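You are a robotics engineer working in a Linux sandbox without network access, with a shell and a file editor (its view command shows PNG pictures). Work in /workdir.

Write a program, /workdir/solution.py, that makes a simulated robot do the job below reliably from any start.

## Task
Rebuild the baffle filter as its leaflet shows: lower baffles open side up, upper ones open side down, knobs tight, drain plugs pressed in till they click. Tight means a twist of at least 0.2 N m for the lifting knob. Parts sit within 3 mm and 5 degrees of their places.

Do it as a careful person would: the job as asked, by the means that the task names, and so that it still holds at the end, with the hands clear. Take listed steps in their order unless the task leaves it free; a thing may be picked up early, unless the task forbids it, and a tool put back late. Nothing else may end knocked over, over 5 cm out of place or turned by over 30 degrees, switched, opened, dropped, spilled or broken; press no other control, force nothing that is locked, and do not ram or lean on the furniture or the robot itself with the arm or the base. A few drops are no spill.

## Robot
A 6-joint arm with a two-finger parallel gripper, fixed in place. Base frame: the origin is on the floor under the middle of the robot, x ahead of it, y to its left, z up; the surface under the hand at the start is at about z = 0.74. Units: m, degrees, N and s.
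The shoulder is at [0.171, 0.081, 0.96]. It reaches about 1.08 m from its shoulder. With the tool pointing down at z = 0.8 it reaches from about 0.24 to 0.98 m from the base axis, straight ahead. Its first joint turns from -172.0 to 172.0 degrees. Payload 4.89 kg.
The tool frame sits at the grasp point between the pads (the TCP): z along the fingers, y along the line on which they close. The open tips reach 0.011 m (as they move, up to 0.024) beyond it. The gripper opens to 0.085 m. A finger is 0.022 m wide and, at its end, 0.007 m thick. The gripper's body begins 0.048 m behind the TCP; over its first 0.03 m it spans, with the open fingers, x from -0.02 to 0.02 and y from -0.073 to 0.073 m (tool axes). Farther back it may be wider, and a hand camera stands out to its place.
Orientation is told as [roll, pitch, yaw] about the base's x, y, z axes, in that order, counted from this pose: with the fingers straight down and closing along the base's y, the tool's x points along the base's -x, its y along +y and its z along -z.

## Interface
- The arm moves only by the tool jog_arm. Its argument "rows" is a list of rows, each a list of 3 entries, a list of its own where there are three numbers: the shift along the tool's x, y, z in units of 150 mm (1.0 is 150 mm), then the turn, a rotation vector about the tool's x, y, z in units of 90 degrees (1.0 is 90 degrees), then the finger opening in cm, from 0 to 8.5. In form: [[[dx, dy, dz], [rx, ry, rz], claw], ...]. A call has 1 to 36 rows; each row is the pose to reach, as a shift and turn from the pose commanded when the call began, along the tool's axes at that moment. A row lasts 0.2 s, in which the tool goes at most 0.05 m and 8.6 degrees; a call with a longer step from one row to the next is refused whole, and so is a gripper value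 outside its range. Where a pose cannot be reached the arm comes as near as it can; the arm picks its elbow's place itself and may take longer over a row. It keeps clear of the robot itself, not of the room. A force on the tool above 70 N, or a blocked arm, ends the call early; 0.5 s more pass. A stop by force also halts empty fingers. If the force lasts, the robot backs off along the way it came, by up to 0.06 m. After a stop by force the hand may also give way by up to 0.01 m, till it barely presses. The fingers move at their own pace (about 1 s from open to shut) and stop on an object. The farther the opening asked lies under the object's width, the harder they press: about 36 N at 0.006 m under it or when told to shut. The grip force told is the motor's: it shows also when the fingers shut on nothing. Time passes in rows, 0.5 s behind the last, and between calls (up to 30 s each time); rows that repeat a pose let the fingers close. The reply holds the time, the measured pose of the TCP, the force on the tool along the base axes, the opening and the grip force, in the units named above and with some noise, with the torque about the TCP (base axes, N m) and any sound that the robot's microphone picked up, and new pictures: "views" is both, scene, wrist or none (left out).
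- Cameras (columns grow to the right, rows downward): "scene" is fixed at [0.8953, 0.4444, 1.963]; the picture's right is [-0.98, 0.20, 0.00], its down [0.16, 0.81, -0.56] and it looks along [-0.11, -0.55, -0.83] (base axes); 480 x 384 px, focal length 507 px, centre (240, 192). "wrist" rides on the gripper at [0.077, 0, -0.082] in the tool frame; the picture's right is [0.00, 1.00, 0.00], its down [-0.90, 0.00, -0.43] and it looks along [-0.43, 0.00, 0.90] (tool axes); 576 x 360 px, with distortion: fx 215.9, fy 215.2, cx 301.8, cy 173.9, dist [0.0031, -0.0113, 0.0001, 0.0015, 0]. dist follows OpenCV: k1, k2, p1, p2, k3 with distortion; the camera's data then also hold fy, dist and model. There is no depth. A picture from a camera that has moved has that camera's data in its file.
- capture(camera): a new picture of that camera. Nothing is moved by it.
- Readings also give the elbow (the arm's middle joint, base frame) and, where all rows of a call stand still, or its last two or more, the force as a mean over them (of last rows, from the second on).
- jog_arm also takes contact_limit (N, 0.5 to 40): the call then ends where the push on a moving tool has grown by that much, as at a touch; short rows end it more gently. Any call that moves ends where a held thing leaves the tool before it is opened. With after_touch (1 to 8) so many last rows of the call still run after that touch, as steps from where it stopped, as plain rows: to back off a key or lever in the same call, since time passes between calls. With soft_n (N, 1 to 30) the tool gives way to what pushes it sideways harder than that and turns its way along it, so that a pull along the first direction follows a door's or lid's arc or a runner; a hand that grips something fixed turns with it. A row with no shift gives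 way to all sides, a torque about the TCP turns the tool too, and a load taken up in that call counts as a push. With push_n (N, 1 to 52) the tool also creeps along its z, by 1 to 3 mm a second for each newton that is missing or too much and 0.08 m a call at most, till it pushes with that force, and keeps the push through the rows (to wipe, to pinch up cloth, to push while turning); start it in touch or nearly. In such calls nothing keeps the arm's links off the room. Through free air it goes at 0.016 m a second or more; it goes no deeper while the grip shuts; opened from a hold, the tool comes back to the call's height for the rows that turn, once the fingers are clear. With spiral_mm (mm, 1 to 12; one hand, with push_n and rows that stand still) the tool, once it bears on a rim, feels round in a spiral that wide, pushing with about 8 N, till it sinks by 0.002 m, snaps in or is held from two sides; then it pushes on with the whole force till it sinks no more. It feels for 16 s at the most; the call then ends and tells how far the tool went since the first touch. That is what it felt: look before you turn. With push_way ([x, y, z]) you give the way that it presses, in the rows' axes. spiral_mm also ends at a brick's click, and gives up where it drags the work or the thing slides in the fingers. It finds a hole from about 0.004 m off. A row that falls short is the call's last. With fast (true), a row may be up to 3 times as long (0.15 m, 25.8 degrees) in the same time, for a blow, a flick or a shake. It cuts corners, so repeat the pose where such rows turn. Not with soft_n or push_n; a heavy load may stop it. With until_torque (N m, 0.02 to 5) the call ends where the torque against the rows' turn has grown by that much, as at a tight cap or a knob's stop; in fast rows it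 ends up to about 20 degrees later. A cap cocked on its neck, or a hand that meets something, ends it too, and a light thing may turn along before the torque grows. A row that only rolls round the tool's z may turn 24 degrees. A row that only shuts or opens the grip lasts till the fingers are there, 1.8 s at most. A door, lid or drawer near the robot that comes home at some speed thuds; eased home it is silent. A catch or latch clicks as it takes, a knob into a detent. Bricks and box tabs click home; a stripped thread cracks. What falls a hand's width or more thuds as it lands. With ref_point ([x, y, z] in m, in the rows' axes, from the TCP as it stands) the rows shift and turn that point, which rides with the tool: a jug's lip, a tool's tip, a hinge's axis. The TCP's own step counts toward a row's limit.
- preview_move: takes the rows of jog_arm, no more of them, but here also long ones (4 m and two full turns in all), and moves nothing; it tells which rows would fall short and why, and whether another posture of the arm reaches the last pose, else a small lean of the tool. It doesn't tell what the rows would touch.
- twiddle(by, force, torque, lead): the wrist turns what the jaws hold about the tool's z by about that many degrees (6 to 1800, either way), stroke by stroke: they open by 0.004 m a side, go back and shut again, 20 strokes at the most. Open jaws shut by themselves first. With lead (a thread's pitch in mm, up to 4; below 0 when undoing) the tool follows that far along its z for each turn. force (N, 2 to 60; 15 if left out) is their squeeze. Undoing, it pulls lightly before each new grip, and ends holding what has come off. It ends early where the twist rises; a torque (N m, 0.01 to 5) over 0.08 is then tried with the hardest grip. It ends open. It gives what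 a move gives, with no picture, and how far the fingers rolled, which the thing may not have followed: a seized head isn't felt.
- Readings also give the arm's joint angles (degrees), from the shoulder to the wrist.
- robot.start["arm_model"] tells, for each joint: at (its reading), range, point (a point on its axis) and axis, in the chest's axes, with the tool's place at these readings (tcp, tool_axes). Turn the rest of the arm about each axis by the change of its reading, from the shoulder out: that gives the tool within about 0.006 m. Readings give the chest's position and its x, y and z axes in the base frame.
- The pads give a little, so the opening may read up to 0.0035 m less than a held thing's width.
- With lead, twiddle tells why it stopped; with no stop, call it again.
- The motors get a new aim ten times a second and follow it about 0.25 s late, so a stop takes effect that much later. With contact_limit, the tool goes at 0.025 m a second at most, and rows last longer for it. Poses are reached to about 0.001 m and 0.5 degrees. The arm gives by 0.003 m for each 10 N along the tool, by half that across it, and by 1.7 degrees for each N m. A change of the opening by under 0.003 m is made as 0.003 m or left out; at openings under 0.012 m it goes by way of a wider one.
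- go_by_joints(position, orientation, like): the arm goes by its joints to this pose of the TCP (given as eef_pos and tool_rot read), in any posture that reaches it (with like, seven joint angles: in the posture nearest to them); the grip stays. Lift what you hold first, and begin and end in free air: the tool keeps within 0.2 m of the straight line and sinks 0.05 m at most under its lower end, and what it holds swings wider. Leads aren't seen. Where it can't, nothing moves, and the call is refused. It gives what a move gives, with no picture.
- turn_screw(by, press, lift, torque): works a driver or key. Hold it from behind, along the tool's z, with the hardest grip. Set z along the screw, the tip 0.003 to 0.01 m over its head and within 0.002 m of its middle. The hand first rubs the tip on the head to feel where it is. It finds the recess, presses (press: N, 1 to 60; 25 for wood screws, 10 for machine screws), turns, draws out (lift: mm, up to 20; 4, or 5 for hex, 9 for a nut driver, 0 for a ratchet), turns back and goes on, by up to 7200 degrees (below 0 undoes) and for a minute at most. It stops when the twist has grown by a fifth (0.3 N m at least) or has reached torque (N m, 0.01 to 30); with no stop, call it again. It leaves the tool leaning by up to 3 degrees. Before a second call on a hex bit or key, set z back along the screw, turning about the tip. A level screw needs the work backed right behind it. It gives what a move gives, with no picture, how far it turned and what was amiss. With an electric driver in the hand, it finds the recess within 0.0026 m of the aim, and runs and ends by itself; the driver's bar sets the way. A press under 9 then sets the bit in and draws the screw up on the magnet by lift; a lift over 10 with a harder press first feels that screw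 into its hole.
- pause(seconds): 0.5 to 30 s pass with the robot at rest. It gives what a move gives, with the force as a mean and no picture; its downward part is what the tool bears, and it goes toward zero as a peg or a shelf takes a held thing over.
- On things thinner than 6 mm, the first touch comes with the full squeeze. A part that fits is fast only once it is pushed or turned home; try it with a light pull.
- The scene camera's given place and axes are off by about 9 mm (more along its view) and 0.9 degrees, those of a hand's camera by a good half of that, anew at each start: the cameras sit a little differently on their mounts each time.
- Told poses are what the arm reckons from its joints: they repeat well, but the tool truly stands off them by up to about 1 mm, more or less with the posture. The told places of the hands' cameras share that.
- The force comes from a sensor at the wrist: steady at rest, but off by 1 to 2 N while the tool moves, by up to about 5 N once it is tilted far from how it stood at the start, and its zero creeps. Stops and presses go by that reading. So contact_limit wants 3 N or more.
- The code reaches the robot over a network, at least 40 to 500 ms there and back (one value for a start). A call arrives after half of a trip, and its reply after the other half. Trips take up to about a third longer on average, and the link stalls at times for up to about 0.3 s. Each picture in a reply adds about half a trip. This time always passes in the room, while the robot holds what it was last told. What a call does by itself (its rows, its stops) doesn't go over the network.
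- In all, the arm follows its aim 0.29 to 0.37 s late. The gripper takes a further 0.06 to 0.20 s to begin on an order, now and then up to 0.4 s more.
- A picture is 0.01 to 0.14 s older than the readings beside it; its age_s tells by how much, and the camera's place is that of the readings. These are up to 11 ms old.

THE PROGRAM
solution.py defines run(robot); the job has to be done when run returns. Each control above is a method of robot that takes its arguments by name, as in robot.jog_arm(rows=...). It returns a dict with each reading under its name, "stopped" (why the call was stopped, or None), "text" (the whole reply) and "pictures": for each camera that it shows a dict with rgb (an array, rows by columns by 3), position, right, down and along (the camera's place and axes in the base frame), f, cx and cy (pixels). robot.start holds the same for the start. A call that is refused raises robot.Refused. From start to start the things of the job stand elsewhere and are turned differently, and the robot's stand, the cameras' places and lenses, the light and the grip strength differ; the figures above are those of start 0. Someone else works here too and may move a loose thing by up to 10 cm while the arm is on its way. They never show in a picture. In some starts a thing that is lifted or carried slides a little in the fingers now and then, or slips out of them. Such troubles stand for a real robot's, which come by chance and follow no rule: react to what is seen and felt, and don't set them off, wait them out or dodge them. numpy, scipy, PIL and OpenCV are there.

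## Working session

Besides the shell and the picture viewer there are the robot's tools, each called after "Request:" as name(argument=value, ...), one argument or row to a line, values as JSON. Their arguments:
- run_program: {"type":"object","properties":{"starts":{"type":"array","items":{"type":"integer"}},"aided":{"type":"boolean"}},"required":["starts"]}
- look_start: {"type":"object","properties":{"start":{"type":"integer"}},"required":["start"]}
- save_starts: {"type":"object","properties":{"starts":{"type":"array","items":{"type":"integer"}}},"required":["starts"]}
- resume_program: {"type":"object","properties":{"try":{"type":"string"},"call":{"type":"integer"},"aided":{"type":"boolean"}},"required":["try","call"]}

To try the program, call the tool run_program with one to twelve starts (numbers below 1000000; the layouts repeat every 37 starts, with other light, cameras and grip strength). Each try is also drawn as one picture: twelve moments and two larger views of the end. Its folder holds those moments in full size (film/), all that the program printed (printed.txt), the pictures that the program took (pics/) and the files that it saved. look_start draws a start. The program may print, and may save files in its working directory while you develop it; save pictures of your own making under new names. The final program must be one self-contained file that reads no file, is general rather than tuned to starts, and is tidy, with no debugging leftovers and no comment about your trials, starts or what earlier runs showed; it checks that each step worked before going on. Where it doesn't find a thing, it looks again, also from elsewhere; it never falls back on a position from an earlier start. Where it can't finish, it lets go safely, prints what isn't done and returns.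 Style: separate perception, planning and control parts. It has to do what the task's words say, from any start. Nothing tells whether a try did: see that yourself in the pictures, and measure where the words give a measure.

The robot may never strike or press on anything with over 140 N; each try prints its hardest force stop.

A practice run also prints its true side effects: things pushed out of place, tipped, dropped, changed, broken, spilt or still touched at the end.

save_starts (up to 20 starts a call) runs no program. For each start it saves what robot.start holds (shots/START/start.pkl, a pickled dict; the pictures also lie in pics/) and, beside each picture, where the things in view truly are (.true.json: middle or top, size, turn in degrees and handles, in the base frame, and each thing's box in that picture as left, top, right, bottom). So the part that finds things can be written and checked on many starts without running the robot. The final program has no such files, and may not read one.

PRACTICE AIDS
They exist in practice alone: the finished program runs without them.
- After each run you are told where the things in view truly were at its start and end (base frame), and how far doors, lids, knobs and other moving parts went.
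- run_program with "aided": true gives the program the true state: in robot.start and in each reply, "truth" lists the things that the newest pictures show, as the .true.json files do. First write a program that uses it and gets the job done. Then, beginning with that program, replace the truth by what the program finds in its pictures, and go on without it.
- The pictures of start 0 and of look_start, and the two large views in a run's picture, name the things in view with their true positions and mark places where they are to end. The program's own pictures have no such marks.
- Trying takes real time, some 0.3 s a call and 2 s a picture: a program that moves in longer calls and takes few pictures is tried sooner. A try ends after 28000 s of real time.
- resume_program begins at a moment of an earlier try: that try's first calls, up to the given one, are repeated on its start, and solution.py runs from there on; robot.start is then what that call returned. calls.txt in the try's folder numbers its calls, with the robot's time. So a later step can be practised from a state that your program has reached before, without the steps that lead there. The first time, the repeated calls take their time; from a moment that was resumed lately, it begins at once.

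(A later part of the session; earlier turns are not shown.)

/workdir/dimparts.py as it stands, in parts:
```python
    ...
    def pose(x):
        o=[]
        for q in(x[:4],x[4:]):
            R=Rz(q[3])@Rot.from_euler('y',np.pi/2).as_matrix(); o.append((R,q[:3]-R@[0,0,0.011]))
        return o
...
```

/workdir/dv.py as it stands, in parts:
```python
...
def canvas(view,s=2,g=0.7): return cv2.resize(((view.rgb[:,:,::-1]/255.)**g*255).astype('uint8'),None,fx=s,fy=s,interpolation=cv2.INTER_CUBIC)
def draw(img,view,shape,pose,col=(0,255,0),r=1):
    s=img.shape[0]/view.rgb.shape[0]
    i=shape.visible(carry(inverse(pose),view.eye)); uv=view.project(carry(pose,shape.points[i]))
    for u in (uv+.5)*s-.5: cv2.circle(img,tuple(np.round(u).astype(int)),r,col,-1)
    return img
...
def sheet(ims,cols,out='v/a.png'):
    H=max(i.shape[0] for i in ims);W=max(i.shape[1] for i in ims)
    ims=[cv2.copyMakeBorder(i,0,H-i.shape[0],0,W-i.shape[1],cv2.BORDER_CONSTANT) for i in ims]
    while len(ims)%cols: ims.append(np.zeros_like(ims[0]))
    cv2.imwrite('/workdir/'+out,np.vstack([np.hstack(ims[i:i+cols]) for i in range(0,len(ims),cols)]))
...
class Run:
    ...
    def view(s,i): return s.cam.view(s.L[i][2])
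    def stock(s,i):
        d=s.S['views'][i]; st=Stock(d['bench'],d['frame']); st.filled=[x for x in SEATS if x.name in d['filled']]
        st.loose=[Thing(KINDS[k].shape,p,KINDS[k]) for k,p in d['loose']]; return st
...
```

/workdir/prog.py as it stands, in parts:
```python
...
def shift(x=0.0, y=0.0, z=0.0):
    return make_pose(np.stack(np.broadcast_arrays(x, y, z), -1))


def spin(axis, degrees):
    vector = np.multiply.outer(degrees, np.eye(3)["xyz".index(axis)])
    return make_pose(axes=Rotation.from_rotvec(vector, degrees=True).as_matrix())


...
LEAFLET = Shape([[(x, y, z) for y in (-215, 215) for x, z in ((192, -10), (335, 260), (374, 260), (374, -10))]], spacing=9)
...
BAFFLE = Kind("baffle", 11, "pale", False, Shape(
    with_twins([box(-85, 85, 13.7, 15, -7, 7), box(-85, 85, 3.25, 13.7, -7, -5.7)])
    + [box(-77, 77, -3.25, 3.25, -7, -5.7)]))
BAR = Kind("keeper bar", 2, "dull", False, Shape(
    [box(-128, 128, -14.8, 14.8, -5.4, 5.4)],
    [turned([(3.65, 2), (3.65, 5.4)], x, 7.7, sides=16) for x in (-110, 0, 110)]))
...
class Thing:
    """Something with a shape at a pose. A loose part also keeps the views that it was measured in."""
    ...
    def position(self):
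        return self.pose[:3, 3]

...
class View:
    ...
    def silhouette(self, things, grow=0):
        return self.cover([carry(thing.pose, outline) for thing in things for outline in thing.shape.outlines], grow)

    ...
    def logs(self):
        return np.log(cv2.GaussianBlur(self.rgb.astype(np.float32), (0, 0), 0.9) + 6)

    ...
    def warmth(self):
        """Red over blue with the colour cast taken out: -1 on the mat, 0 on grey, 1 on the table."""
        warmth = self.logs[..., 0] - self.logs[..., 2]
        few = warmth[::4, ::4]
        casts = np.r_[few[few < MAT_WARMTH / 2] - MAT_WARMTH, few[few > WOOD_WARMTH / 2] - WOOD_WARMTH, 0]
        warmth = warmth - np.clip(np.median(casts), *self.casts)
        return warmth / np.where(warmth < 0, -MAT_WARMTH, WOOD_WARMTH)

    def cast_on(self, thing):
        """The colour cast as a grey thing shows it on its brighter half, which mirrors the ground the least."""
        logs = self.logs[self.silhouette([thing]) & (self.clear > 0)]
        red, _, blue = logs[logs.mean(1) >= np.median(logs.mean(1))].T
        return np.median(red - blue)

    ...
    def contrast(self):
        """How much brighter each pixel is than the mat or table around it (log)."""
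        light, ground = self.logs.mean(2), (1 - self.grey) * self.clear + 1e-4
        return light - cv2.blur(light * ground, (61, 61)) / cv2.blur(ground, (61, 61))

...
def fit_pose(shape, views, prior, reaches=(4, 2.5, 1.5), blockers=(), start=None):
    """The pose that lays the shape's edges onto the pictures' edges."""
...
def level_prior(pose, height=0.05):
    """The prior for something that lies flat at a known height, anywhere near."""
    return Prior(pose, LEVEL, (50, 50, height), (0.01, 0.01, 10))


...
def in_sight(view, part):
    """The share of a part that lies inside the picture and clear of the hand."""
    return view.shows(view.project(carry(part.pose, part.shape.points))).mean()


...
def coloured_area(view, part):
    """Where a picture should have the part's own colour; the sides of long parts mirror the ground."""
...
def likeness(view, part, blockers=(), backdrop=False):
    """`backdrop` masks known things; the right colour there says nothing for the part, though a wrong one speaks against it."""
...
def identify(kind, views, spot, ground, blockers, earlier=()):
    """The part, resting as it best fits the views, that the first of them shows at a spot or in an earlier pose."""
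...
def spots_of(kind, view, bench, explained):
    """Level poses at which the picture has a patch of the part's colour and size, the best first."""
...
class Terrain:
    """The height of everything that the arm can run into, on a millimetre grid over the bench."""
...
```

Request:
run_program(
  starts=[282,286,290,291,292,294,295,260,261,262,264,265],
)

```text
start 282: the program ran to its end; ended at 639 s after 228 calls; force stops 0; side effects: none; picture: runs/031_start282/film.png
truly, at the start (base frame, m): baffle middle [0.52, 0.598, 0.757], turned -159.0 degrees; baffle middle [0.595, 0.545, 0.757], turned 0.0 degrees; baffle middle [0.655, 0.545, 0.757], turned 0.0 degrees; baffle middle [0.715, 0.545, 0.757], turned 0.0 degrees; baffle middle [0.775, 0.545, 0.757], turned 0.0 degrees; baffle middle [0.835, 0.545, 0.757], turned 0.0 degrees; baffle middle [0.535, -0.055, 0.757], turned -180.0 degrees; baffle middle [0.595, -0.055, 0.757], turned -180.0 degrees; baffle middle [0.655, -0.055, 0.757], turned -180.0 degrees; baffle middle [0.715, -0.055, 0.757], turned -180.0 degrees; baffle middle [0.775, -0.055, 0.757], turned -180.0 degrees; keeper bar middle [0.769, 0.245, 0.755], turned -90.0 degrees; keeper bar middle [0.831, 0.245, 0.755], turned 90.0 degrees; lifting knob middle [0.802, 0.061, 0.763], turned -10.0 degrees; lifting knob middle [0.717, -0.176, 0.763], turned -160.0 degrees; drain plug middle [0.877, -0.064, 0.748], turned 85.0 degrees
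truly, at the end (base frame, m): baffle middle [0.62, 0.13, 0.763], turned -90.0 degrees; baffle middle [0.619, 0.176, 0.763], turned -90.0 degrees; baffle middle [0.62, 0.222, 0.763], turned -90.0 degrees; baffle middle [0.619, 0.268, 0.763], turned -90.0 degrees; baffle middle [0.62, 0.315, 0.763], turned -90.0 degrees; baffle middle [0.619, 0.36, 0.763], turned -90.0 degrees; baffle middle [0.619, 0.153, 0.771], turned -90.0 degrees; baffle middle [0.62, 0.199, 0.771], turned -90.0 degrees; baffle middle [0.619, 0.245, 0.771], turned -90.0 degrees; baffle middle [0.62, 0.291, 0.771], turned -90.0 degrees; baffle middle [0.62, 0.337, 0.771], turned -90.0 degrees; keeper bar middle [0.533, 0.245, 0.783], turned -90.0 degrees; keeper bar middle [0.705, 0.245, 0.783], turned 90.0 degrees; lifting knob middle [0.713, 0.245, 0.802], turned -29.0 degrees; lifting knob middle [0.525, 0.245, 0.802], turned -148.0 degrees; drain plug middle [0.619, 0.098, 0.774], turned -165.0 degrees
The filter is rebuilt.

start 286: the program ran to its end; ended at 751 s after 246 calls; force stops 0; side effects: none; picture: runs/031_start286/film.png
truly, at the start (base frame, m): baffle middle [0.714, -0.146, 0.757], turned -36.0 degrees; baffle middle [0.786, -0.194, 0.757], turned -52.0 degrees; baffle middle [0.813, -0.255, 0.757], turned -45.0 degrees; baffle middle [0.856, -0.297, 0.757], turned -45.0 degrees; baffle middle [0.898, -0.339, 0.757], turned -45.0 degrees; baffle middle [1.001, -0.361, 0.757], turned 104.0 degrees; baffle middle [0.304, -0.594, 0.757], turned 135.0 degrees; baffle middle [0.346, -0.636, 0.757], turned 135.0 degrees; baffle middle [0.389, -0.679, 0.757], turned 135.0 degrees; baffle middle [0.431, -0.721, 0.757], turned 135.0 degrees; baffle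 middle [0.474, -0.764, 0.757], turned 135.0 degrees; keeper bar middle [0.681, -0.547, 0.755], turned -135.0 degrees; keeper bar middle [0.726, -0.591, 0.755], turned 45.0 degrees; lifting knob middle [0.568, -0.752, 0.763], turned -135.0 degrees; lifting knob middle [0.342, -0.839, 0.753], turned -172.0 degrees; drain plug middle [0.551, -0.834, 0.748], turned -60.0 degrees
truly, at the end (base frame, m): baffle middle [0.495, -0.523, 0.763], turned -135.0 degrees; baffle middle [0.527, -0.49, 0.763], turned -135.0 degrees; baffle middle [0.56, -0.458, 0.763], turned 45.0 degrees; baffle middle [0.592, -0.425, 0.763], turned -135.0 degrees; baffle middle [0.625, -0.393, 0.763], turned -135.0 degrees; baffle middle [0.656, -0.36, 0.763], turned 45.0 degrees; baffle middle [0.511, -0.507, 0.771], turned -135.0 degrees; baffle middle [0.543, -0.475, 0.771], turned -135.0 degrees; baffle middle [0.576, -0.442, 0.771], turned -135.0 degrees; baffle middle [0.608, -0.41, 0.771], turned -135.0 degrees; baffle middle [0.641, -0.377, 0.771], turned -135.0 degrees; keeper bar middle [0.515, -0.381, 0.783], turned -135.0 degrees; keeper bar middle [0.637, -0.503, 0.783], turned 45.0 degrees; lifting knob middle [0.642, -0.508, 0.802], turned -146.0 degrees; lifting knob middle [0.509, -0.375, 0.802], turned -165.0 degrees; drain plug middle [0.68, -0.337, 0.774], turned 74.0 degrees
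upper baffle 4: the jaws missed the baffle
upper baffle 4: the baffle is not as it was seen
The filter is rebuilt.

start 290: the program ran to its end; ended at 770 s after 262 calls; force stops 0; side effects: none; picture: runs/031_start290/film.png
truly, at the start (base frame, m): baffle middle [0.499, 0.429, 0.756], turned 8.0 degrees; baffle middle [0.595, 0.395, 0.757], turned 0.0 degrees; baffle middle [0.655, 0.395, 0.757], turned 0.0 degrees; baffle middle [0.715, 0.395, 0.757], turned 0.0 degrees; baffle middle [0.775, 0.395, 0.757], turned 0.0 degrees; baffle middle [0.825, 0.327, 0.757], turned 0.0 degrees; baffle middle [0.535, -0.205, 0.757], turned -180.0 degrees; baffle middle [0.595, -0.205, 0.757], turned -180.0 degrees; baffle middle [0.655, -0.205, 0.757], turned -180.0 degrees; baffle middle [0.715, -0.205, 0.757], turned -180.0 degrees; baffle middle [0.775, -0.205, 0.757], turned -180.0 degrees; keeper bar middle [0.769, 0.095, 0.755], turned -90.0 degrees; keeper bar middle [0.831, 0.095, 0.755], turned 90.0 degrees; lifting knob middle [0.841, -0.086, 0.763], turned -62.0 degrees; lifting knob middle [0.836, -0.161, 0.763], turned -80.0 degrees; drain plug middle [0.733, -0.335, 0.758], turned 158.0 degrees
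truly, at the end (base frame, m): baffle middle [0.62, -0.02, 0.763], turned -90.0 degrees; baffle middle [0.619, 0.026, 0.763], turned -90.0 degrees; baffle middle [0.62, 0.072, 0.763], turned -90.0 degrees; baffle middle [0.62, 0.118, 0.763], turned -90.0 degrees; baffle middle [0.62, 0.21, 0.763], turned -90.0 degrees; baffle middle [0.619, 0.164, 0.763], turned -90.0 degrees; baffle middle [0.62, 0.003, 0.771], turned -90.0 degrees; baffle middle [0.62, 0.049, 0.771], turned -90.0 degrees; baffle middle [0.62, 0.095, 0.771], turned -90.0 degrees; baffle middle [0.62, 0.141, 0.771], turned -90.0 degrees; baffle middle [0.619, 0.187, 0.771], turned -90.0 degrees; keeper bar middle [0.533, 0.095, 0.783], turned -90.0 degrees; keeper bar middle [0.705, 0.095, 0.783], turned 90.0 degrees; lifting knob middle [0.713, 0.095, 0.802], turned 10.0 degrees; lifting knob middle [0.525, 0.095, 0.802], turned -89.0 degrees; drain plug middle [0.619, 0.243, 0.774], turned -94.0 degrees
knob 1: the jaws missed the knob
knob 1: the knob is not as it was seen
The filter is rebuilt.

start 291: the program ran to its end; ended at 694 s after 235 calls; force stops 0; side effects: none; picture: runs/031_start291/film.png
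truly, at the start (base frame, m): baffle middle [0.677, -0.136, 0.757], turned -63.0 degrees; baffle middle [0.7, -0.212, 0.757], turned -45.0 degrees; baffle middle [0.742, -0.255, 0.757], turned -45.0 degrees; baffle middle [0.785, -0.297, 0.757], turned -45.0 degrees; baffle middle [0.827, -0.339, 0.757], turned -45.0 degrees; baffle middle [0.907, -0.359, 0.757], turned -29.0 degrees; baffle middle [0.233, -0.594, 0.757], turned 135.0 degrees; baffle middle [0.276, -0.636, 0.757], turned 135.0 degrees; baffle middle [0.318, -0.679, 0.757], turned 135.0 degrees; baffle middle [0.361, -0.721, 0.757], turned 135.0 degrees; baffle middle [0.403, -0.764, 0.757], turned 135.0 degrees; keeper bar middle [0.638, -0.527, 0.755], turned -134.0 degrees; keeper bar middle [0.655, -0.591, 0.755], turned 45.0 degrees; lifting knob middle [0.525, -0.714, 0.763], turned -115.0 degrees; lifting knob middle [0.523, -0.876, 0.753], turned 150.0 degrees; drain plug middle [0.175, -0.719, 0.758], turned 89.0 degrees
truly, at the end (base frame, m): baffle middle [0.423, -0.523, 0.763], turned -135.0 degrees; baffle middle [0.456, -0.491, 0.763], turned -135.0 degrees; baffle middle [0.489, -0.458, 0.763], turned -135.0 degrees; baffle middle [0.522, -0.426, 0.763], turned -135.0 degrees; baffle middle [0.554, -0.393, 0.763], turned -135.0 degrees; baffle middle [0.586, -0.361, 0.763], turned -135.0 degrees; baffle middle [0.44, -0.507, 0.771], turned -135.0 degrees; baffle middle [0.472, -0.475, 0.771], turned -135.0 degrees; baffle middle [0.505, -0.442, 0.771], turned -135.0 degrees; baffle middle [0.538, -0.41, 0.771], turned -135.0 degrees; baffle middle [0.57, -0.377, 0.771], turned -135.0 degrees; keeper bar middle [0.443, -0.381, 0.783], turned -135.0 degrees; keeper bar middle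 [0.566, -0.502, 0.783], turned 45.0 degrees; lifting knob middle [0.438, -0.375, 0.802], turned -143.0 degrees; lifting knob middle [0.571, -0.508, 0.802], turned 161.0 degrees; drain plug middle [0.609, -0.337, 0.774], turned 171.0 degrees
The filter is rebuilt.

start 292: the program ran to its end; ended at 709 s after 247 calls; force stops 0; side effects: none; picture: runs/031_start292/film.png
truly, at the start (base frame, m): baffle middle [0.489, 0.404, 0.755], turned -44.0 degrees; baffle middle [0.595, 0.345, 0.757], turned 0.0 degrees; baffle middle [0.655, 0.307, 0.757], turned 1.0 degrees; baffle middle [0.715, 0.345, 0.757], turned 0.0 degrees; baffle middle [0.775, 0.345, 0.757], turned 0.0 degrees; baffle middle [0.835, 0.345, 0.757], turned 0.0 degrees; baffle middle [0.535, -0.255, 0.757], turned 180.0 degrees; baffle middle [0.595, -0.255, 0.757], turned 180.0 degrees; baffle middle [0.655, -0.255, 0.757], turned 180.0 degrees; baffle middle [0.715, -0.255, 0.757], turned 180.0 degrees; baffle middle [0.775, -0.255, 0.757], turned 180.0 degrees; keeper bar middle [0.769, 0.045, 0.755], turned -90.0 degrees; keeper bar middle [0.831, 0.045, 0.755], turned 90.0 degrees; lifting knob middle [0.804, -0.111, 0.763], turned 93.0 degrees; lifting knob middle [0.703, -0.378, 0.763], turned 78.0 degrees; drain plug middle [0.88, -0.305, 0.748], turned -22.0 degrees
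truly, at the end (base frame, m): baffle middle [0.62, -0.069, 0.763], turned -90.0 degrees; baffle middle [0.62, -0.024, 0.763], turned -90.0 degrees; baffle middle [0.62, 0.023, 0.763], turned -90.0 degrees; baffle middle [0.619, 0.068, 0.763], turned -90.0 degrees; baffle middle [0.62, 0.114, 0.763], turned -90.0 degrees; baffle middle [0.62, 0.16, 0.763], turned -90.0 degrees; baffle middle [0.619, -0.046, 0.771], turned -90.0 degrees; baffle middle [0.62, -0.001, 0.771], turned -90.0 degrees; baffle middle [0.62, 0.045, 0.771], turned -90.0 degrees; baffle middle [0.62, 0.091, 0.771], turned -90.0 degrees; baffle middle [0.619, 0.137, 0.771], turned -90.0 degrees; keeper bar middle [0.534, 0.046, 0.783], turned -90.0 degrees; keeper bar middle [0.706, 0.046, 0.783], turned 90.0 degrees; lifting knob middle [0.525, 0.045, 0.802], turned 79.0 degrees; lifting knob middle [0.713, 0.045, 0.802], turned 75.0 degrees; drain plug middle [0.619, -0.102, 0.774], turned 60.0 degrees
knob 1: the jaws missed the knob
knob 1: the knob is not as it was seen
The filter is rebuilt.

start 294: the program ran to its end; ended at 766 s after 241 calls; force stops 0; side effects: none; picture: runs/031_start294/film.png
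truly, at the start (base frame, m): baffle middle [0.466, 0.475, 0.757], turned 26.0 degrees; baffle middle [0.545, 0.395, 0.757], turned 0.0 degrees; baffle middle [0.605, 0.395, 0.757], turned 0.0 degrees; baffle middle [0.665, 0.395, 0.757], turned 0.0 degrees; baffle middle [0.725, 0.395, 0.757], turned 0.0 degrees; baffle middle [0.808, 0.461, 0.757], turned 28.0 degrees; baffle middle [0.485, -0.205, 0.757], turned 180.0 degrees; baffle middle [0.545, -0.205, 0.757], turned 180.0 degrees; baffle middle [0.605, -0.205, 0.757], turned 180.0 degrees; baffle middle [0.665, -0.205, 0.757], turned 180.0 degrees; baffle middle [0.725, -0.205, 0.757], turned 180.0 degrees; keeper bar middle [0.719, 0.095, 0.755], turned -90.0 degrees; keeper bar middle [0.781, 0.095, 0.755], turned 90.0 degrees; lifting knob middle [0.753, -0.082, 0.763], turned 126.0 degrees; lifting knob middle [0.83, -0.183, 0.753], turned -132.0 degrees; drain plug middle [0.618, -0.32, 0.758], turned -27.0 degrees
truly, at the end (base frame, m): baffle middle [0.569, -0.02, 0.763], turned -90.0 degrees; baffle middle [0.569, 0.025, 0.763], turned -90.0 degrees; baffle middle [0.57, 0.071, 0.763], turned -90.0 degrees; baffle middle [0.57, 0.118, 0.763], turned -90.0 degrees; baffle middle [0.569, 0.163, 0.763], turned -90.0 degrees; baffle middle [0.569, 0.209, 0.763], turned 90.0 degrees; baffle middle [0.569, 0.002, 0.771], turned -90.0 degrees; baffle middle [0.569, 0.049, 0.771], turned -90.0 degrees; baffle middle [0.569, 0.094, 0.771], turned -90.0 degrees; baffle middle [0.569, 0.14, 0.771], turned -90.0 degrees; baffle middle [0.569, 0.187, 0.771], turned -90.0 degrees; keeper bar middle [0.483, 0.095, 0.783], turned -90.0 degrees; keeper bar middle [0.655, 0.095, 0.783], turned 90.0 degrees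; lifting knob middle [0.475, 0.095, 0.802], turned 113.0 degrees; lifting knob middle [0.663, 0.095, 0.802], turned -140.0 degrees; drain plug middle [0.569, 0.242, 0.774], turned 105.0 degrees
lower baffle 2: the jaws missed the baffle
lower baffle 2: the baffle is not as it was seen
The filter is rebuilt.

start 295: the program ran to its end; ended at 674 s after 237 calls; force stops 0; side effects: none; picture: runs/031_start295/film.png
truly, at the start (base frame, m): baffle middle [0.516, 0.35, 0.757], turned 17.0 degrees; baffle middle [0.595, 0.345, 0.757], turned 0.0 degrees; baffle middle [0.655, 0.345, 0.757], turned 0.0 degrees; baffle middle [0.715, 0.345, 0.757], turned 0.0 degrees; baffle middle [0.775, 0.345, 0.757], turned 0.0 degrees; baffle middle [0.835, 0.345, 0.757], turned 0.0 degrees; baffle middle [0.535, -0.255, 0.757], turned -180.0 degrees; baffle middle [0.595, -0.255, 0.757], turned -180.0 degrees; baffle middle [0.655, -0.255, 0.757], turned -180.0 degrees; baffle middle [0.715, -0.255, 0.757], turned -180.0 degrees; baffle middle [0.775, -0.255, 0.757], turned -180.0 degrees; keeper bar middle [0.769, 0.045, 0.755], turned -90.0 degrees; keeper bar middle [0.831, 0.045, 0.755], turned 90.0 degrees; lifting knob middle [0.833, -0.14, 0.763], turned -9.0 degrees; lifting knob middle [0.854, -0.355, 0.763], turned 136.0 degrees; drain plug middle [0.875, -0.398, 0.748], turned 109.0 degrees
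truly, at the end (base frame, m): baffle middle [0.618, -0.069, 0.763], turned -90.0 degrees; baffle middle [0.619, -0.023, 0.763], turned -90.0 degrees; baffle middle [0.619, 0.022, 0.763], turned -90.0 degrees; baffle middle [0.619, 0.069, 0.763], turned -90.0 degrees; baffle middle [0.62, 0.115, 0.763], turned -90.0 degrees; baffle middle [0.619, 0.161, 0.763], turned -90.0 degrees; baffle middle [0.619, -0.046, 0.771], turned -90.0 degrees; baffle middle [0.62, 0.0, 0.771], turned -90.0 degrees; baffle middle [0.619, 0.045, 0.771], turned -90.0 degrees; baffle middle [0.619, 0.091, 0.771], turned -90.0 degrees; baffle middle [0.619, 0.137, 0.771], turned -90.0 degrees; keeper bar middle [0.532, 0.045, 0.783], turned -90.0 degrees; keeper bar middle [0.705, 0.046, 0.783], turned 90.0 degrees; lifting knob middle [0.525, 0.046, 0.802], turned -33.0 degrees; lifting knob middle [0.713, 0.045, 0.802], turned 129.0 degrees; drain plug middle [0.619, -0.102, 0.774], turned 87.0 degrees
The filter is rebuilt.

start 260: the program ran to its end; ended at 643 s after 235 calls; force stops 0; side effects: none; picture: runs/031_start260/film.png
truly, at the start (base frame, m): baffle middle [0.663, -0.132, 0.757], turned -31.0 degrees; baffle middle [0.735, -0.177, 0.757], turned -45.0 degrees; baffle middle [0.778, -0.219, 0.757], turned -45.0 degrees; baffle middle [0.82, -0.262, 0.757], turned -45.0 degrees; baffle middle [0.863, -0.304, 0.757], turned -45.0 degrees; baffle middle [0.943, -0.357, 0.756], turned -18.0 degrees; baffle middle [0.269, -0.559, 0.757], turned 135.0 degrees; baffle middle [0.311, -0.601, 0.757], turned 135.0 degrees; baffle middle [0.354, -0.643, 0.757], turned 135.0 degrees; baffle middle [0.396, -0.686, 0.757], turned 135.0 degrees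; baffle middle [0.438, -0.728, 0.757], turned 135.0 degrees; keeper bar middle [0.646, -0.512, 0.755], turned -135.0 degrees; keeper bar middle [0.691, -0.533, 0.755], turned 45.0 degrees; lifting knob middle [0.55, -0.642, 0.763], turned -159.0 degrees; lifting knob middle [0.395, -0.854, 0.763], turned 72.0 degrees; drain plug middle [0.245, -0.746, 0.748], turned -148.0 degrees
truly, at the end (base frame, m): baffle middle [0.459, -0.487, 0.763], turned -135.0 degrees; baffle middle [0.491, -0.455, 0.763], turned -135.0 degrees; baffle middle [0.524, -0.423, 0.763], turned 45.0 degrees; baffle middle [0.556, -0.39, 0.763], turned -135.0 degrees; baffle middle [0.589, -0.357, 0.763], turned -135.0 degrees; baffle middle [0.621, -0.325, 0.763], turned 45.0 degrees; baffle middle [0.476, -0.472, 0.771], turned -135.0 degrees; baffle middle [0.507, -0.439, 0.771], turned -135.0 degrees; baffle middle [0.54, -0.407, 0.771], turned -135.0 degrees; baffle middle [0.573, -0.374, 0.771], turned -135.0 degrees; baffle middle [0.605, -0.341, 0.771], turned -135.0 degrees; keeper bar middle [0.601, -0.466, 0.783], turned 45.0 degrees; keeper bar middle [0.479, -0.345, 0.783], turned -135.0 degrees; lifting knob middle [0.473, -0.339, 0.802], turned -175.0 degrees; lifting knob middle [0.607, -0.472, 0.802], turned 90.0 degrees; drain plug middle [0.436, -0.51, 0.774], turned 165.0 degrees
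The filter is rebuilt.

start 261: the program ran to its end; ended at 705 s after 245 calls; force stops 0; side effects: none; picture: runs/031_start261/film.png
truly, at the start (base frame, m): baffle middle [0.764, -0.134, 0.757], turned -45.0 degrees; baffle middle [0.806, -0.177, 0.757], turned -45.0 degrees; baffle middle [0.849, -0.219, 0.757], turned -45.0 degrees; baffle middle [0.891, -0.262, 0.757], turned -45.0 degrees; baffle middle [0.933, -0.304, 0.757], turned -45.0 degrees; baffle middle [1.048, -0.339, 0.754], turned 124.0 degrees; baffle middle [0.339, -0.559, 0.757], turned 135.0 degrees; baffle middle [0.382, -0.601, 0.757], turned 135.0 degrees; baffle middle [0.424, -0.643, 0.757], turned 135.0 degrees; baffle middle [0.467, -0.686, 0.757], turned 135.0 degrees; baffle middle [0.509, -0.728, 0.757], turned 135.0 degrees; keeper bar middle [0.717, -0.512, 0.755], turned -135.0 degrees; keeper bar middle [0.761, -0.556, 0.755], turned 45.0 degrees; lifting knob middle [0.629, -0.694, 0.763], turned -23.0 degrees; lifting knob middle [0.501, -0.799, 0.763], turned -11.0 degrees; drain plug middle [0.321, -0.693, 0.758], turned 132.0 degrees
truly, at the end (base frame, m): baffle middle [0.53, -0.487, 0.763], turned -135.0 degrees; baffle middle [0.563, -0.455, 0.763], turned -135.0 degrees; baffle middle [0.596, -0.423, 0.763], turned -135.0 degrees; baffle middle [0.628, -0.39, 0.763], turned -135.0 degrees; baffle middle [0.66, -0.357, 0.763], turned -135.0 degrees; baffle middle [0.692, -0.324, 0.763], turned 45.0 degrees; baffle middle [0.546, -0.471, 0.771], turned -135.0 degrees; baffle middle [0.579, -0.439, 0.771], turned -135.0 degrees; baffle middle [0.612, -0.406, 0.771], turned -135.0 degrees; baffle middle [0.645, -0.374, 0.771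], turned -135.0 degrees; baffle middle [0.676, -0.341, 0.771], turned -135.0 degrees; keeper bar middle [0.551, -0.345, 0.783], turned -135.0 degrees; keeper bar middle [0.672, -0.467, 0.783], turned 45.0 degrees; lifting knob middle [0.545, -0.339, 0.802], turned -34.0 degrees; lifting knob middle [0.678, -0.472, 0.802], turned -13.0 degrees; drain plug middle [0.715, -0.302, 0.774], turned 60.0 degrees
The filter is rebuilt.

start 262: the program ran to its end; ended at 652 s after 243 calls; force stops 0; side effects: none; picture: runs/031_start262/film.png
truly, at the start (base frame, m): baffle middle [0.745, -0.112, 0.757], turned -10.0 degrees; baffle middle [0.806, -0.177, 0.757], turned -45.0 degrees; baffle middle [0.849, -0.219, 0.757], turned -45.0 degrees; baffle middle [0.891, -0.262, 0.757], turned -45.0 degrees; baffle middle [0.933, -0.304, 0.757], turned -45.0 degrees; baffle middle [1.027, -0.334, 0.757], turned -27.0 degrees; baffle middle [0.339, -0.559, 0.757], turned 135.0 degrees; baffle middle [0.382, -0.601, 0.757], turned 135.0 degrees; baffle middle [0.424, -0.643, 0.757], turned 135.0 degrees; baffle middle [0.467, -0.686, 0.757], turned 135.0 degrees; baffle middle [0.509, -0.728, 0.757], turned 135.0 degrees; keeper bar middle [0.717, -0.512, 0.755], turned -135.0 degrees; keeper bar middle [0.761, -0.556, 0.755], turned 45.0 degrees; lifting knob middle [0.626, -0.658, 0.763], turned 101.0 degrees; lifting knob middle [0.306, -0.685, 0.763], turned -142.0 degrees; drain plug middle [0.327, -0.738, 0.758], turned 172.0 degrees
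truly, at the end (base frame, m): baffle middle [0.53, -0.487, 0.763], turned -135.0 degrees; baffle middle [0.563, -0.455, 0.763], turned 45.0 degrees; baffle middle [0.596, -0.422, 0.763], turned -135.0 degrees; baffle middle [0.628, -0.39, 0.763], turned -135.0 degrees; baffle middle [0.659, -0.358, 0.763], turned -135.0 degrees; baffle middle [0.692, -0.325, 0.763], turned 45.0 degrees; baffle middle [0.547, -0.471, 0.771], turned -135.0 degrees; baffle middle [0.579, -0.438, 0.771], turned -135.0 degrees; baffle middle [0.612, -0.406, 0.771], turned -135.0 degrees; baffle middle [0.644, -0.374, 0.771], turned -135.0 degrees; baffle middle [0.677, -0.341, 0.771], turned -135.0 degrees; keeper bar middle [0.551, -0.344, 0.783], turned -135.0 degrees; keeper bar middle [0.672, -0.467, 0.783], turned 45.0 degrees; lifting knob middle [0.677, -0.472, 0.802], turned 85.0 degrees; lifting knob middle [0.545, -0.339, 0.802], turned -132.0 degrees; drain plug middle [0.715, -0.302, 0.774], turned -68.0 degrees
keeper bar 1: stopped in row 4: the held thing left the tool; the commanded pose is now the measured one
keeper bar 1: the fingers met something beside the keeper bar
The filter is rebuilt.

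start 264: the program ran to its end; ended at 501 s after 164 calls; force stops 0; side effects: none; picture: runs/031_start264/film.png
truly, at the start (base frame, m): baffle middle [0.535, 0.445, 0.757], turned 0.0 degrees; baffle middle [0.595, 0.445, 0.757], turned 0.0 degrees; baffle middle [0.658, 0.512, 0.757], turned -9.0 degrees; baffle middle [0.715, 0.445, 0.757], turned 0.0 degrees; baffle middle [0.775, 0.445, 0.757], turned 0.0 degrees; baffle middle [0.852, 0.51, 0.757], turned -178.0 degrees; baffle middle [0.535, -0.155, 0.757], turned -180.0 degrees; baffle middle [0.595, -0.155, 0.757], turned -180.0 degrees; baffle middle [0.655, -0.155, 0.757], turned -180.0 degrees; baffle middle [0.715, -0.155, 0.757], turned -180.0 degrees; baffle middle [0.775, -0.155, 0.757], turned -180.0 degrees; keeper bar middle [0.769, 0.145, 0.755], turned -90.0 degrees; keeper bar middle [0.831, 0.145, 0.755], turned 90.0 degrees; lifting knob middle [0.811, -0.043, 0.763], turned 4.0 degrees; lifting knob middle [0.754, -0.306, 0.753], turned -164.0 degrees; drain plug middle [0.84, -0.293, 0.758], turned 132.0 degrees
truly, at the end (base frame, m): baffle middle [0.619, 0.031, 0.763], turned -90.0 degrees; baffle middle [0.62, 0.076, 0.763], turned 90.0 degrees; baffle middle [0.619, 0.123, 0.763], turned -90.0 degrees; baffle middle [0.62, 0.168, 0.763], turned -90.0 degrees; baffle middle [0.62, 0.215, 0.763], turned -90.0 degrees; baffle middle [0.619, 0.261, 0.763], turned 90.0 degrees; baffle middle [0.619, 0.053, 0.771], turned -90.0 degrees; baffle middle [0.619, 0.099, 0.771], turned -90.0 degrees; baffle middle [0.62, 0.145, 0.771], turned -90.0 degrees; baffle middle [0.62, 0.192, 0.771], turned -90.0 degrees; baffle middle [0.619, 0.237, 0.771],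 turned -90.0 degrees; keeper bar middle [0.769, 0.145, 0.755], turned -90.0 degrees; keeper bar middle [0.533, 0.146, 0.783], turned -90.0 degrees; lifting knob middle [0.811, -0.043, 0.763], turned 4.0 degrees; lifting knob middle [0.754, -0.306, 0.753], turned -164.0 degrees; drain plug middle [0.841, -0.291, 0.758], turned 65.0 degrees
lower baffle 6: the jaws missed the baffle
keeper bar 2: no keeper bar is found that the hand can take
keeper bar 2: the keeper bar is not as it was seen
keeper bar 2: the keeper bar is not as it was seen
keeper bar 2: the keeper bar is not as it was seen
keeper bar 2: the keeper bar is not as it was seen
keeper bar 2: the keeper bar is not as it was seen
keeper bar 2: the keeper bar is not as it was seen
keeper bar 2: the keeper bar is not as it was seen
keeper bar 2: the keeper bar is not as it was seen
Stopped: dev limit.
Not done: keeper bar 2, knob 1, knob 2, drain plug 1, drain plug 2.

start 265: the program ran to its end; ended at 733 s after 248 calls; force stops 0; side effects: none; picture: runs/031_start265/film.png
truly, at the start (base frame, m): baffle middle [0.731, -0.044, 0.754], turned -45.0 degrees; baffle middle [0.771, -0.141, 0.757], turned -45.0 degrees; baffle middle [0.813, -0.184, 0.757], turned -45.0 degrees; baffle middle [0.856, -0.226, 0.757], turned -45.0 degrees; baffle middle [0.898, -0.269, 0.757], turned -45.0 degrees; baffle middle [0.94, -0.311, 0.757], turned -45.0 degrees; baffle middle [0.304, -0.523, 0.757], turned 135.0 degrees; baffle middle [0.346, -0.566, 0.757], turned 135.0 degrees; baffle middle [0.389, -0.608, 0.757], turned 135.0 degrees; baffle middle [0.431, -0.651, 0.757], turned 135.0 degrees; baffle middle [0.474, -0.693, 0.757], turned 135.0 degrees; keeper bar middle [0.705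, -0.453, 0.755], turned -138.0 degrees; keeper bar middle [0.726, -0.521, 0.755], turned 45.0 degrees; lifting knob middle [0.568, -0.681, 0.763], turned -135.0 degrees; lifting knob middle [0.478, -0.872, 0.753], turned -87.0 degrees; drain plug middle [0.322, -0.711, 0.758], turned -63.0 degrees
truly, at the end (base frame, m): baffle middle [0.494, -0.453, 0.763], turned -135.0 degrees; baffle middle [0.527, -0.42, 0.763], turned 45.0 degrees; baffle middle [0.559, -0.388, 0.763], turned -135.0 degrees; baffle middle [0.592, -0.355, 0.763], turned -135.0 degrees; baffle middle [0.625, -0.322, 0.763], turned -135.0 degrees; baffle middle [0.657, -0.29, 0.763], turned -135.0 degrees; baffle middle [0.51, -0.436, 0.771], turned -135.0 degrees; baffle middle [0.543, -0.404, 0.771], turned -135.0 degrees; baffle middle [0.576, -0.371, 0.771], turned -135.0 degrees; baffle middle [0.608, -0.339, 0.771], turned -135.0 degrees; baffle middle [0.641, -0.306, 0.771], turned -135.0 degrees; keeper bar middle [0.515, -0.31, 0.783], turned -135.0 degrees; keeper bar middle [0.637, -0.433, 0.783], turned 45.0 degrees; lifting knob middle [0.509, -0.304, 0.802], turned -148.0 degrees; lifting knob middle [0.642, -0.437, 0.802], turned -173.0 degrees; drain plug middle [0.68, -0.267, 0.774], turned -8.0 degrees
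The filter is rebuilt.
```

```bash
cd /workdir; export OMP_NUM_THREADS=1 OPENBLAS_NUM_THREADS=1; head -1 runs/031_start264/trace.txt | cut -c1-700; grep -A60 "approach keeper bar 1" runs/031_start264/trace.txt | cut -c1-250 | head -40; python3 replay.py 031_start264 | tail -1
```

```text
7/23 survey keeper[832, 146, 755]/0 baffle[770, 187, 757]/180 knob[811, -42, 768]/0 knob[778, 38, 768]/0 baffle[659, 512, 757]/0 baffle[776, 446, 757]/0 baffle[716, 446, 757]/0 baffle[536, 445, 757]/0 baffle[596, 446, 757]/0 baffle[853, 511, 757]/0 baffle[655, -154, 757]/180 baffle[535, -155, 757]/180 baffle[714, -154, 757]/180 baffle[595, -154, 757]/180 baffle[776, -155, 757]/180 knob[755, -305, 758]/5 drain [664, -301, 755]/92 drain [845, -294, 758]/90 frame [619.5, 145.6, 750.0] 90.03 in bench [-65.6, 0.5, 0.1]
104/302 approach keeper bar 1 keeper[832, 146, 755]/0 lean 0>0 w30+16 cost 2.1
105/307 feel False left 0.1,-0.2,-0.3 F -0.2,0,0.3
106/308 pick w 29.5 d -0.2,0,0.3 r 0,0,0
108/313 measure_held d -0.2,0,-0.4 r 0,0,0 s0.55
108/313 frame True d -0.4,-0.1,0 r 0,0,0 [0.66 0.66]
109/316 feel True left 0.2,-0.4,-2.9 F -0.1,0.3,0.9
110/317 lower True -0.2,0.3,0.9
112/320 frame True d 0.2,0.2,0 r 0,0,0.1 [0.62 0.62]
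112/320 shows_seated True d 0.2,0.3,-0.6 r 0.2,-0.3,0.1 e0.81 c0.98
126/373 search baffle[769, 136, 757]/0 knob[812, -43, 767]/0 knob[773, 31, 765]/71 knob[755, -305, 758]/5 drain [664, -304, 748]/91 drain [846, -293, 757]/89 knob[773, 255, 765]/76 knob[778, 278, 765]/76
136/410 search baffle[769, 136, 757]/0 knob[812, -43, 767]/0 knob[776, 40, 764]/90 knob[755, -305, 758]/5 drain [664, -304, 748]/91 drain [846, -293, 757]/89 knob[775, 260, 765]/76 keeper[244, 617, 745]/0 keeper[244, 446, 745]/0
137/415 approach RAISED Setback the keeper bar is not as it was seen
139/419 approach RAISED Setback the keeper bar is not as it was seen
141/423 frame False d 0,0,0 r 0,0,0 [0. 0.]
141/423 frame False d 0,0,0 r 0,0,0 [0. 0.]
141/423 find_stray near [244.1, 617.0, 745.3] none
141/423 inspect 
142/428 frame False d 0,0,0 r 0,0,0 [0. 0.]
142/428 frame False d 0,0,0 r 0,0,0 [0. 0.]
142/428 find_stray near [244.1, 617.0, 745.3] keeper[231, 598, 745]/0
142/428 inspect keeper[231, 598, 745]/0
143/432 approach RAISED Setback the keeper bar is not as it was seen
145/436 frame False d 0,0,0 r 0,0,0 [0. 0.]
145/436 frame False d 0,0,0 r 0,0,0 [0. 0.]
145/436 find_stray near [230.8, 597.5, 745.3] none
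145/436 inspect 
146/441 frame False d 0,0,0 r 0,0,0 [0. 0.]
146/441 frame False d 0,0,0 r 0,0,0 [0. 0.]
146/441 find_stray near [230.8, 597.5, 745.3] keeper[230, 577, 745]/0
146/441 inspect keeper[230, 577, 745]/0
147/445 approach RAISED Setback the keeper bar is not as it was seen
149/450 frame False d 0,0,0 r 0,0,0 [0. 0.]
149/450 frame False d 0,0,0 r 0,0,0 [0. 0.]
149/450 find_stray near [230.3, 576.7, 745.3] none
149/450 inspect 
150/454 frame False d 0,0,0 r 0,0,0 [0. 0.]
150/454 frame False d 0,0,0 r 0,0,0 [0. 0.]
150/454 find_stray near [230.3, 576.7, 745.3] keeper[231, 560, 745]/0
150/454 inspect keeper[231, 560, 745]/0
151/458 approach RAISED Setback the keeper bar is not as it was seen
031_start264 164 165 82
```

```bash
cd /workdir; export OMP_NUM_THREADS=1 OPENBLAS_NUM_THREADS=1; cat > t22.py <<'E'
from dv import *
R=Run('031_start264'); ims=[]; print(sorted(R.S['views'])[:6])
for i in (6,104,113,114,137,139):
    v=R.view(i); st=R.stock(min(k for k in R.S['views'] if k>max(i,7))); im=canvas(v,1.4,.8)
    for p in st.loose:
        if in_sight(v,p)>.3: draw(im,v,p.shape,p.pose,{BAR:(0,255,0),BAFFLE:(0,255,255)}.get(p.kind,(0,0,255)),r=0)
    ims.append(im)
sheet(ims,2)
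E
python3 t22.py
```

```text
[4, 5, 6, 7, 8, 11]
```

View /workdir/v/a.png

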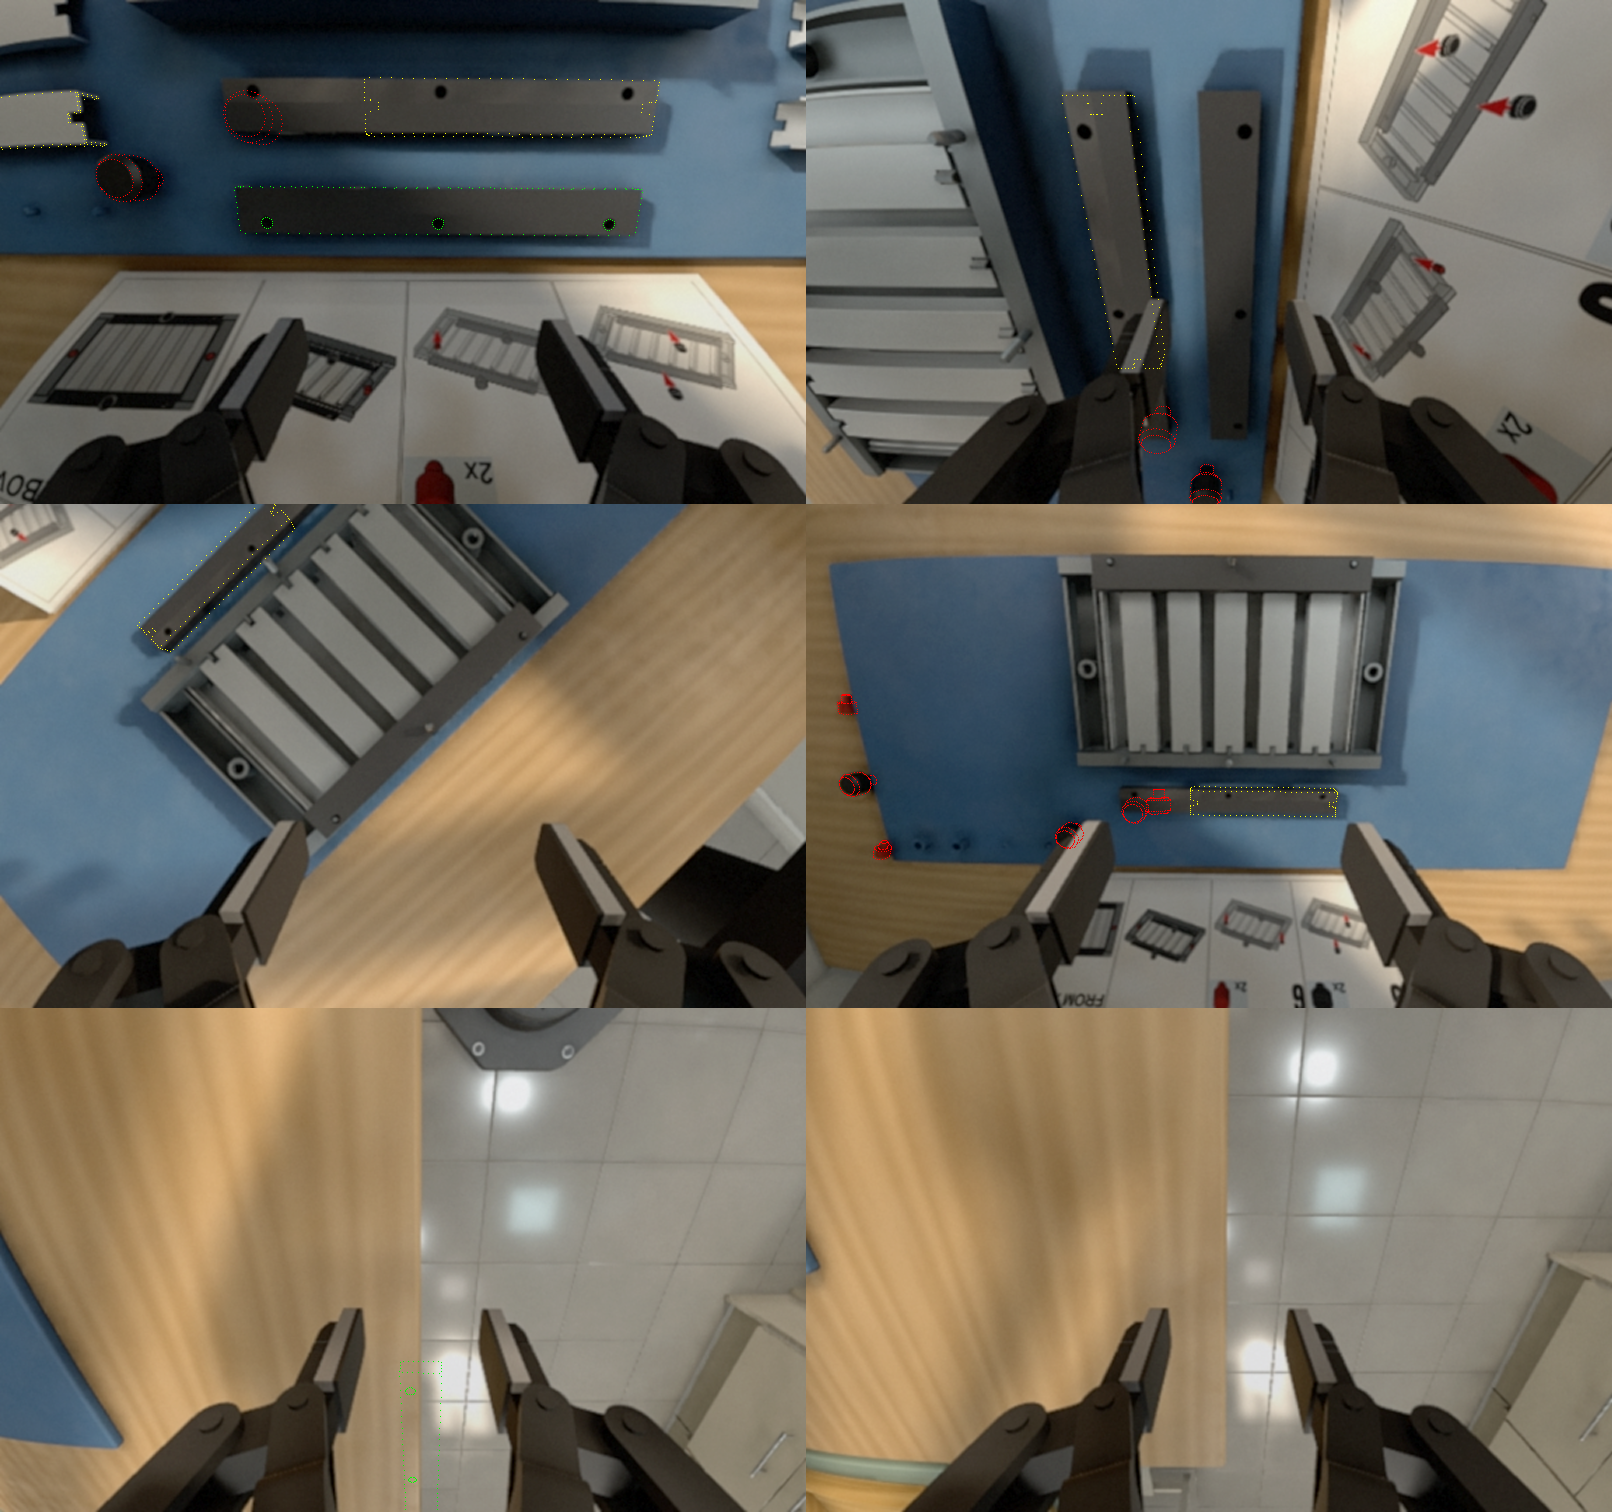

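```bash
cd /workdir; export OMP_NUM_THREADS=1 OPENBLAS_NUM_THREADS=1; cat > t22.py <<'E'
from dv import *
R=Run('031_start264'); st=R.stock(8)
cast=np.median([R.view(i).cast_on(st.frame) for i in (1,2,3)]); R.cam.casts=cast+np.array((-.04,.16)); print(cast)
true=Thing(BAR.shape,shift(.769,.1455,.7554)@spin('z',-90),BAR); ims=[]
for i in (6,104,113,114,115,116):
    v=R.view(i); 
    if in_sight(v,true)<.3: continue
    ins=coloured_area(v,true)&(v.clear>0); raw=(v.logs[...,0]-v.logs[...,2])
    best=max((Thing(BAR.shape,fit_pose(BAR.shape,[v],level_prior(true.pose@spin('z',a))),BAR) for a in (0,180)),key=lambda p:likeness(v,p).score)
    print(i,'sight %.2f'%in_sight(v,true),np.round(likeness(v,best),2),'raw',np.percentile(raw[ins],[10,50,90]).round(2),'warm',np.percentile(v.warmth[ins],[10,50,90]).round(2),'contr',np.percentile(v.contrast[ins],[10,50,90]).round(2))
    if i in (6,114):
        ex=v.silhouette([Thing(LEAFLET,st.bench),st.frame],1); g=Terrain(st.bench,[st.frame])
        for k in (BAR,BAFFLE):
            for sp in spots_of(k,v,st.bench,ex):
                if np.linalg.norm(sp[:2,3]-true.position[:2])<.1:
                    p=identify(k,[v],sp,g,[st.frame]); print('   ',k.name,sp[:3,3].round(3),p.position.round(3),np.round(likeness(v,p),2))
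        ims+=[canvas(v,1.3,.8),cv2.resize(cv2.cvtColor((v.dull*255).astype('uint8'),cv2.COLOR_GRAY2BGR),None,fx=1.3,fy=1.3)]
sheet(ims,2)
E
python3 t22.py
```

```text
-0.028006077
6 sight 1.00 [544.21   0.75   0.76] raw [0.05 0.12 0.16] warm [0.1  0.24 0.31] contr [-0.14  0.53  0.82]
    keeper bar [0.832 0.145 0.762] [0.832 0.146 0.755] [787.46   0.89   0.98]
    keeper bar [0.775 0.145 0.762] [0.769 0.146 0.755] [544.18   0.75   0.76]
    baffle [0.769 0.187 0.762] [0.77  0.187 0.757] [550.27   0.58   0.94]
104 sight 0.64 [106.86   0.81   0.55] raw [0.06 0.12 0.15] warm [0.11 0.22 0.29] contr [-0.03  0.69  0.93]
113 sight 0.66 [275.06   0.81   0.98] raw [0.04 0.13 0.15] warm [-0.05  0.11  0.15] contr [-0.54 -0.38 -0.14]
114 sight 1.00 [249.97   0.83   0.92] raw [-0.16  0.12  0.15] warm [-0.41  0.01  0.06] contr [-0.3  -0.12  0.15]
    keeper bar [0.766 0.145 0.762] [0.769 0.146 0.755] [250.13   0.83   0.92]
    baffle [0.766 0.127 0.762] [0.768 0.133 0.757] [158.5    0.51   0.89]
115 sight 0.85 [180.1    0.72   0.96] raw [-0.03  0.13  0.17] warm [-0.13  0.15  0.22] contr [-0.48  0.02  0.59]
116 sight 1.00 [594.54   0.87   0.95] raw [-0.06  0.13  0.16] warm [-0.13  0.2   0.26] contr [-0.48 -0.01  0.52]
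```

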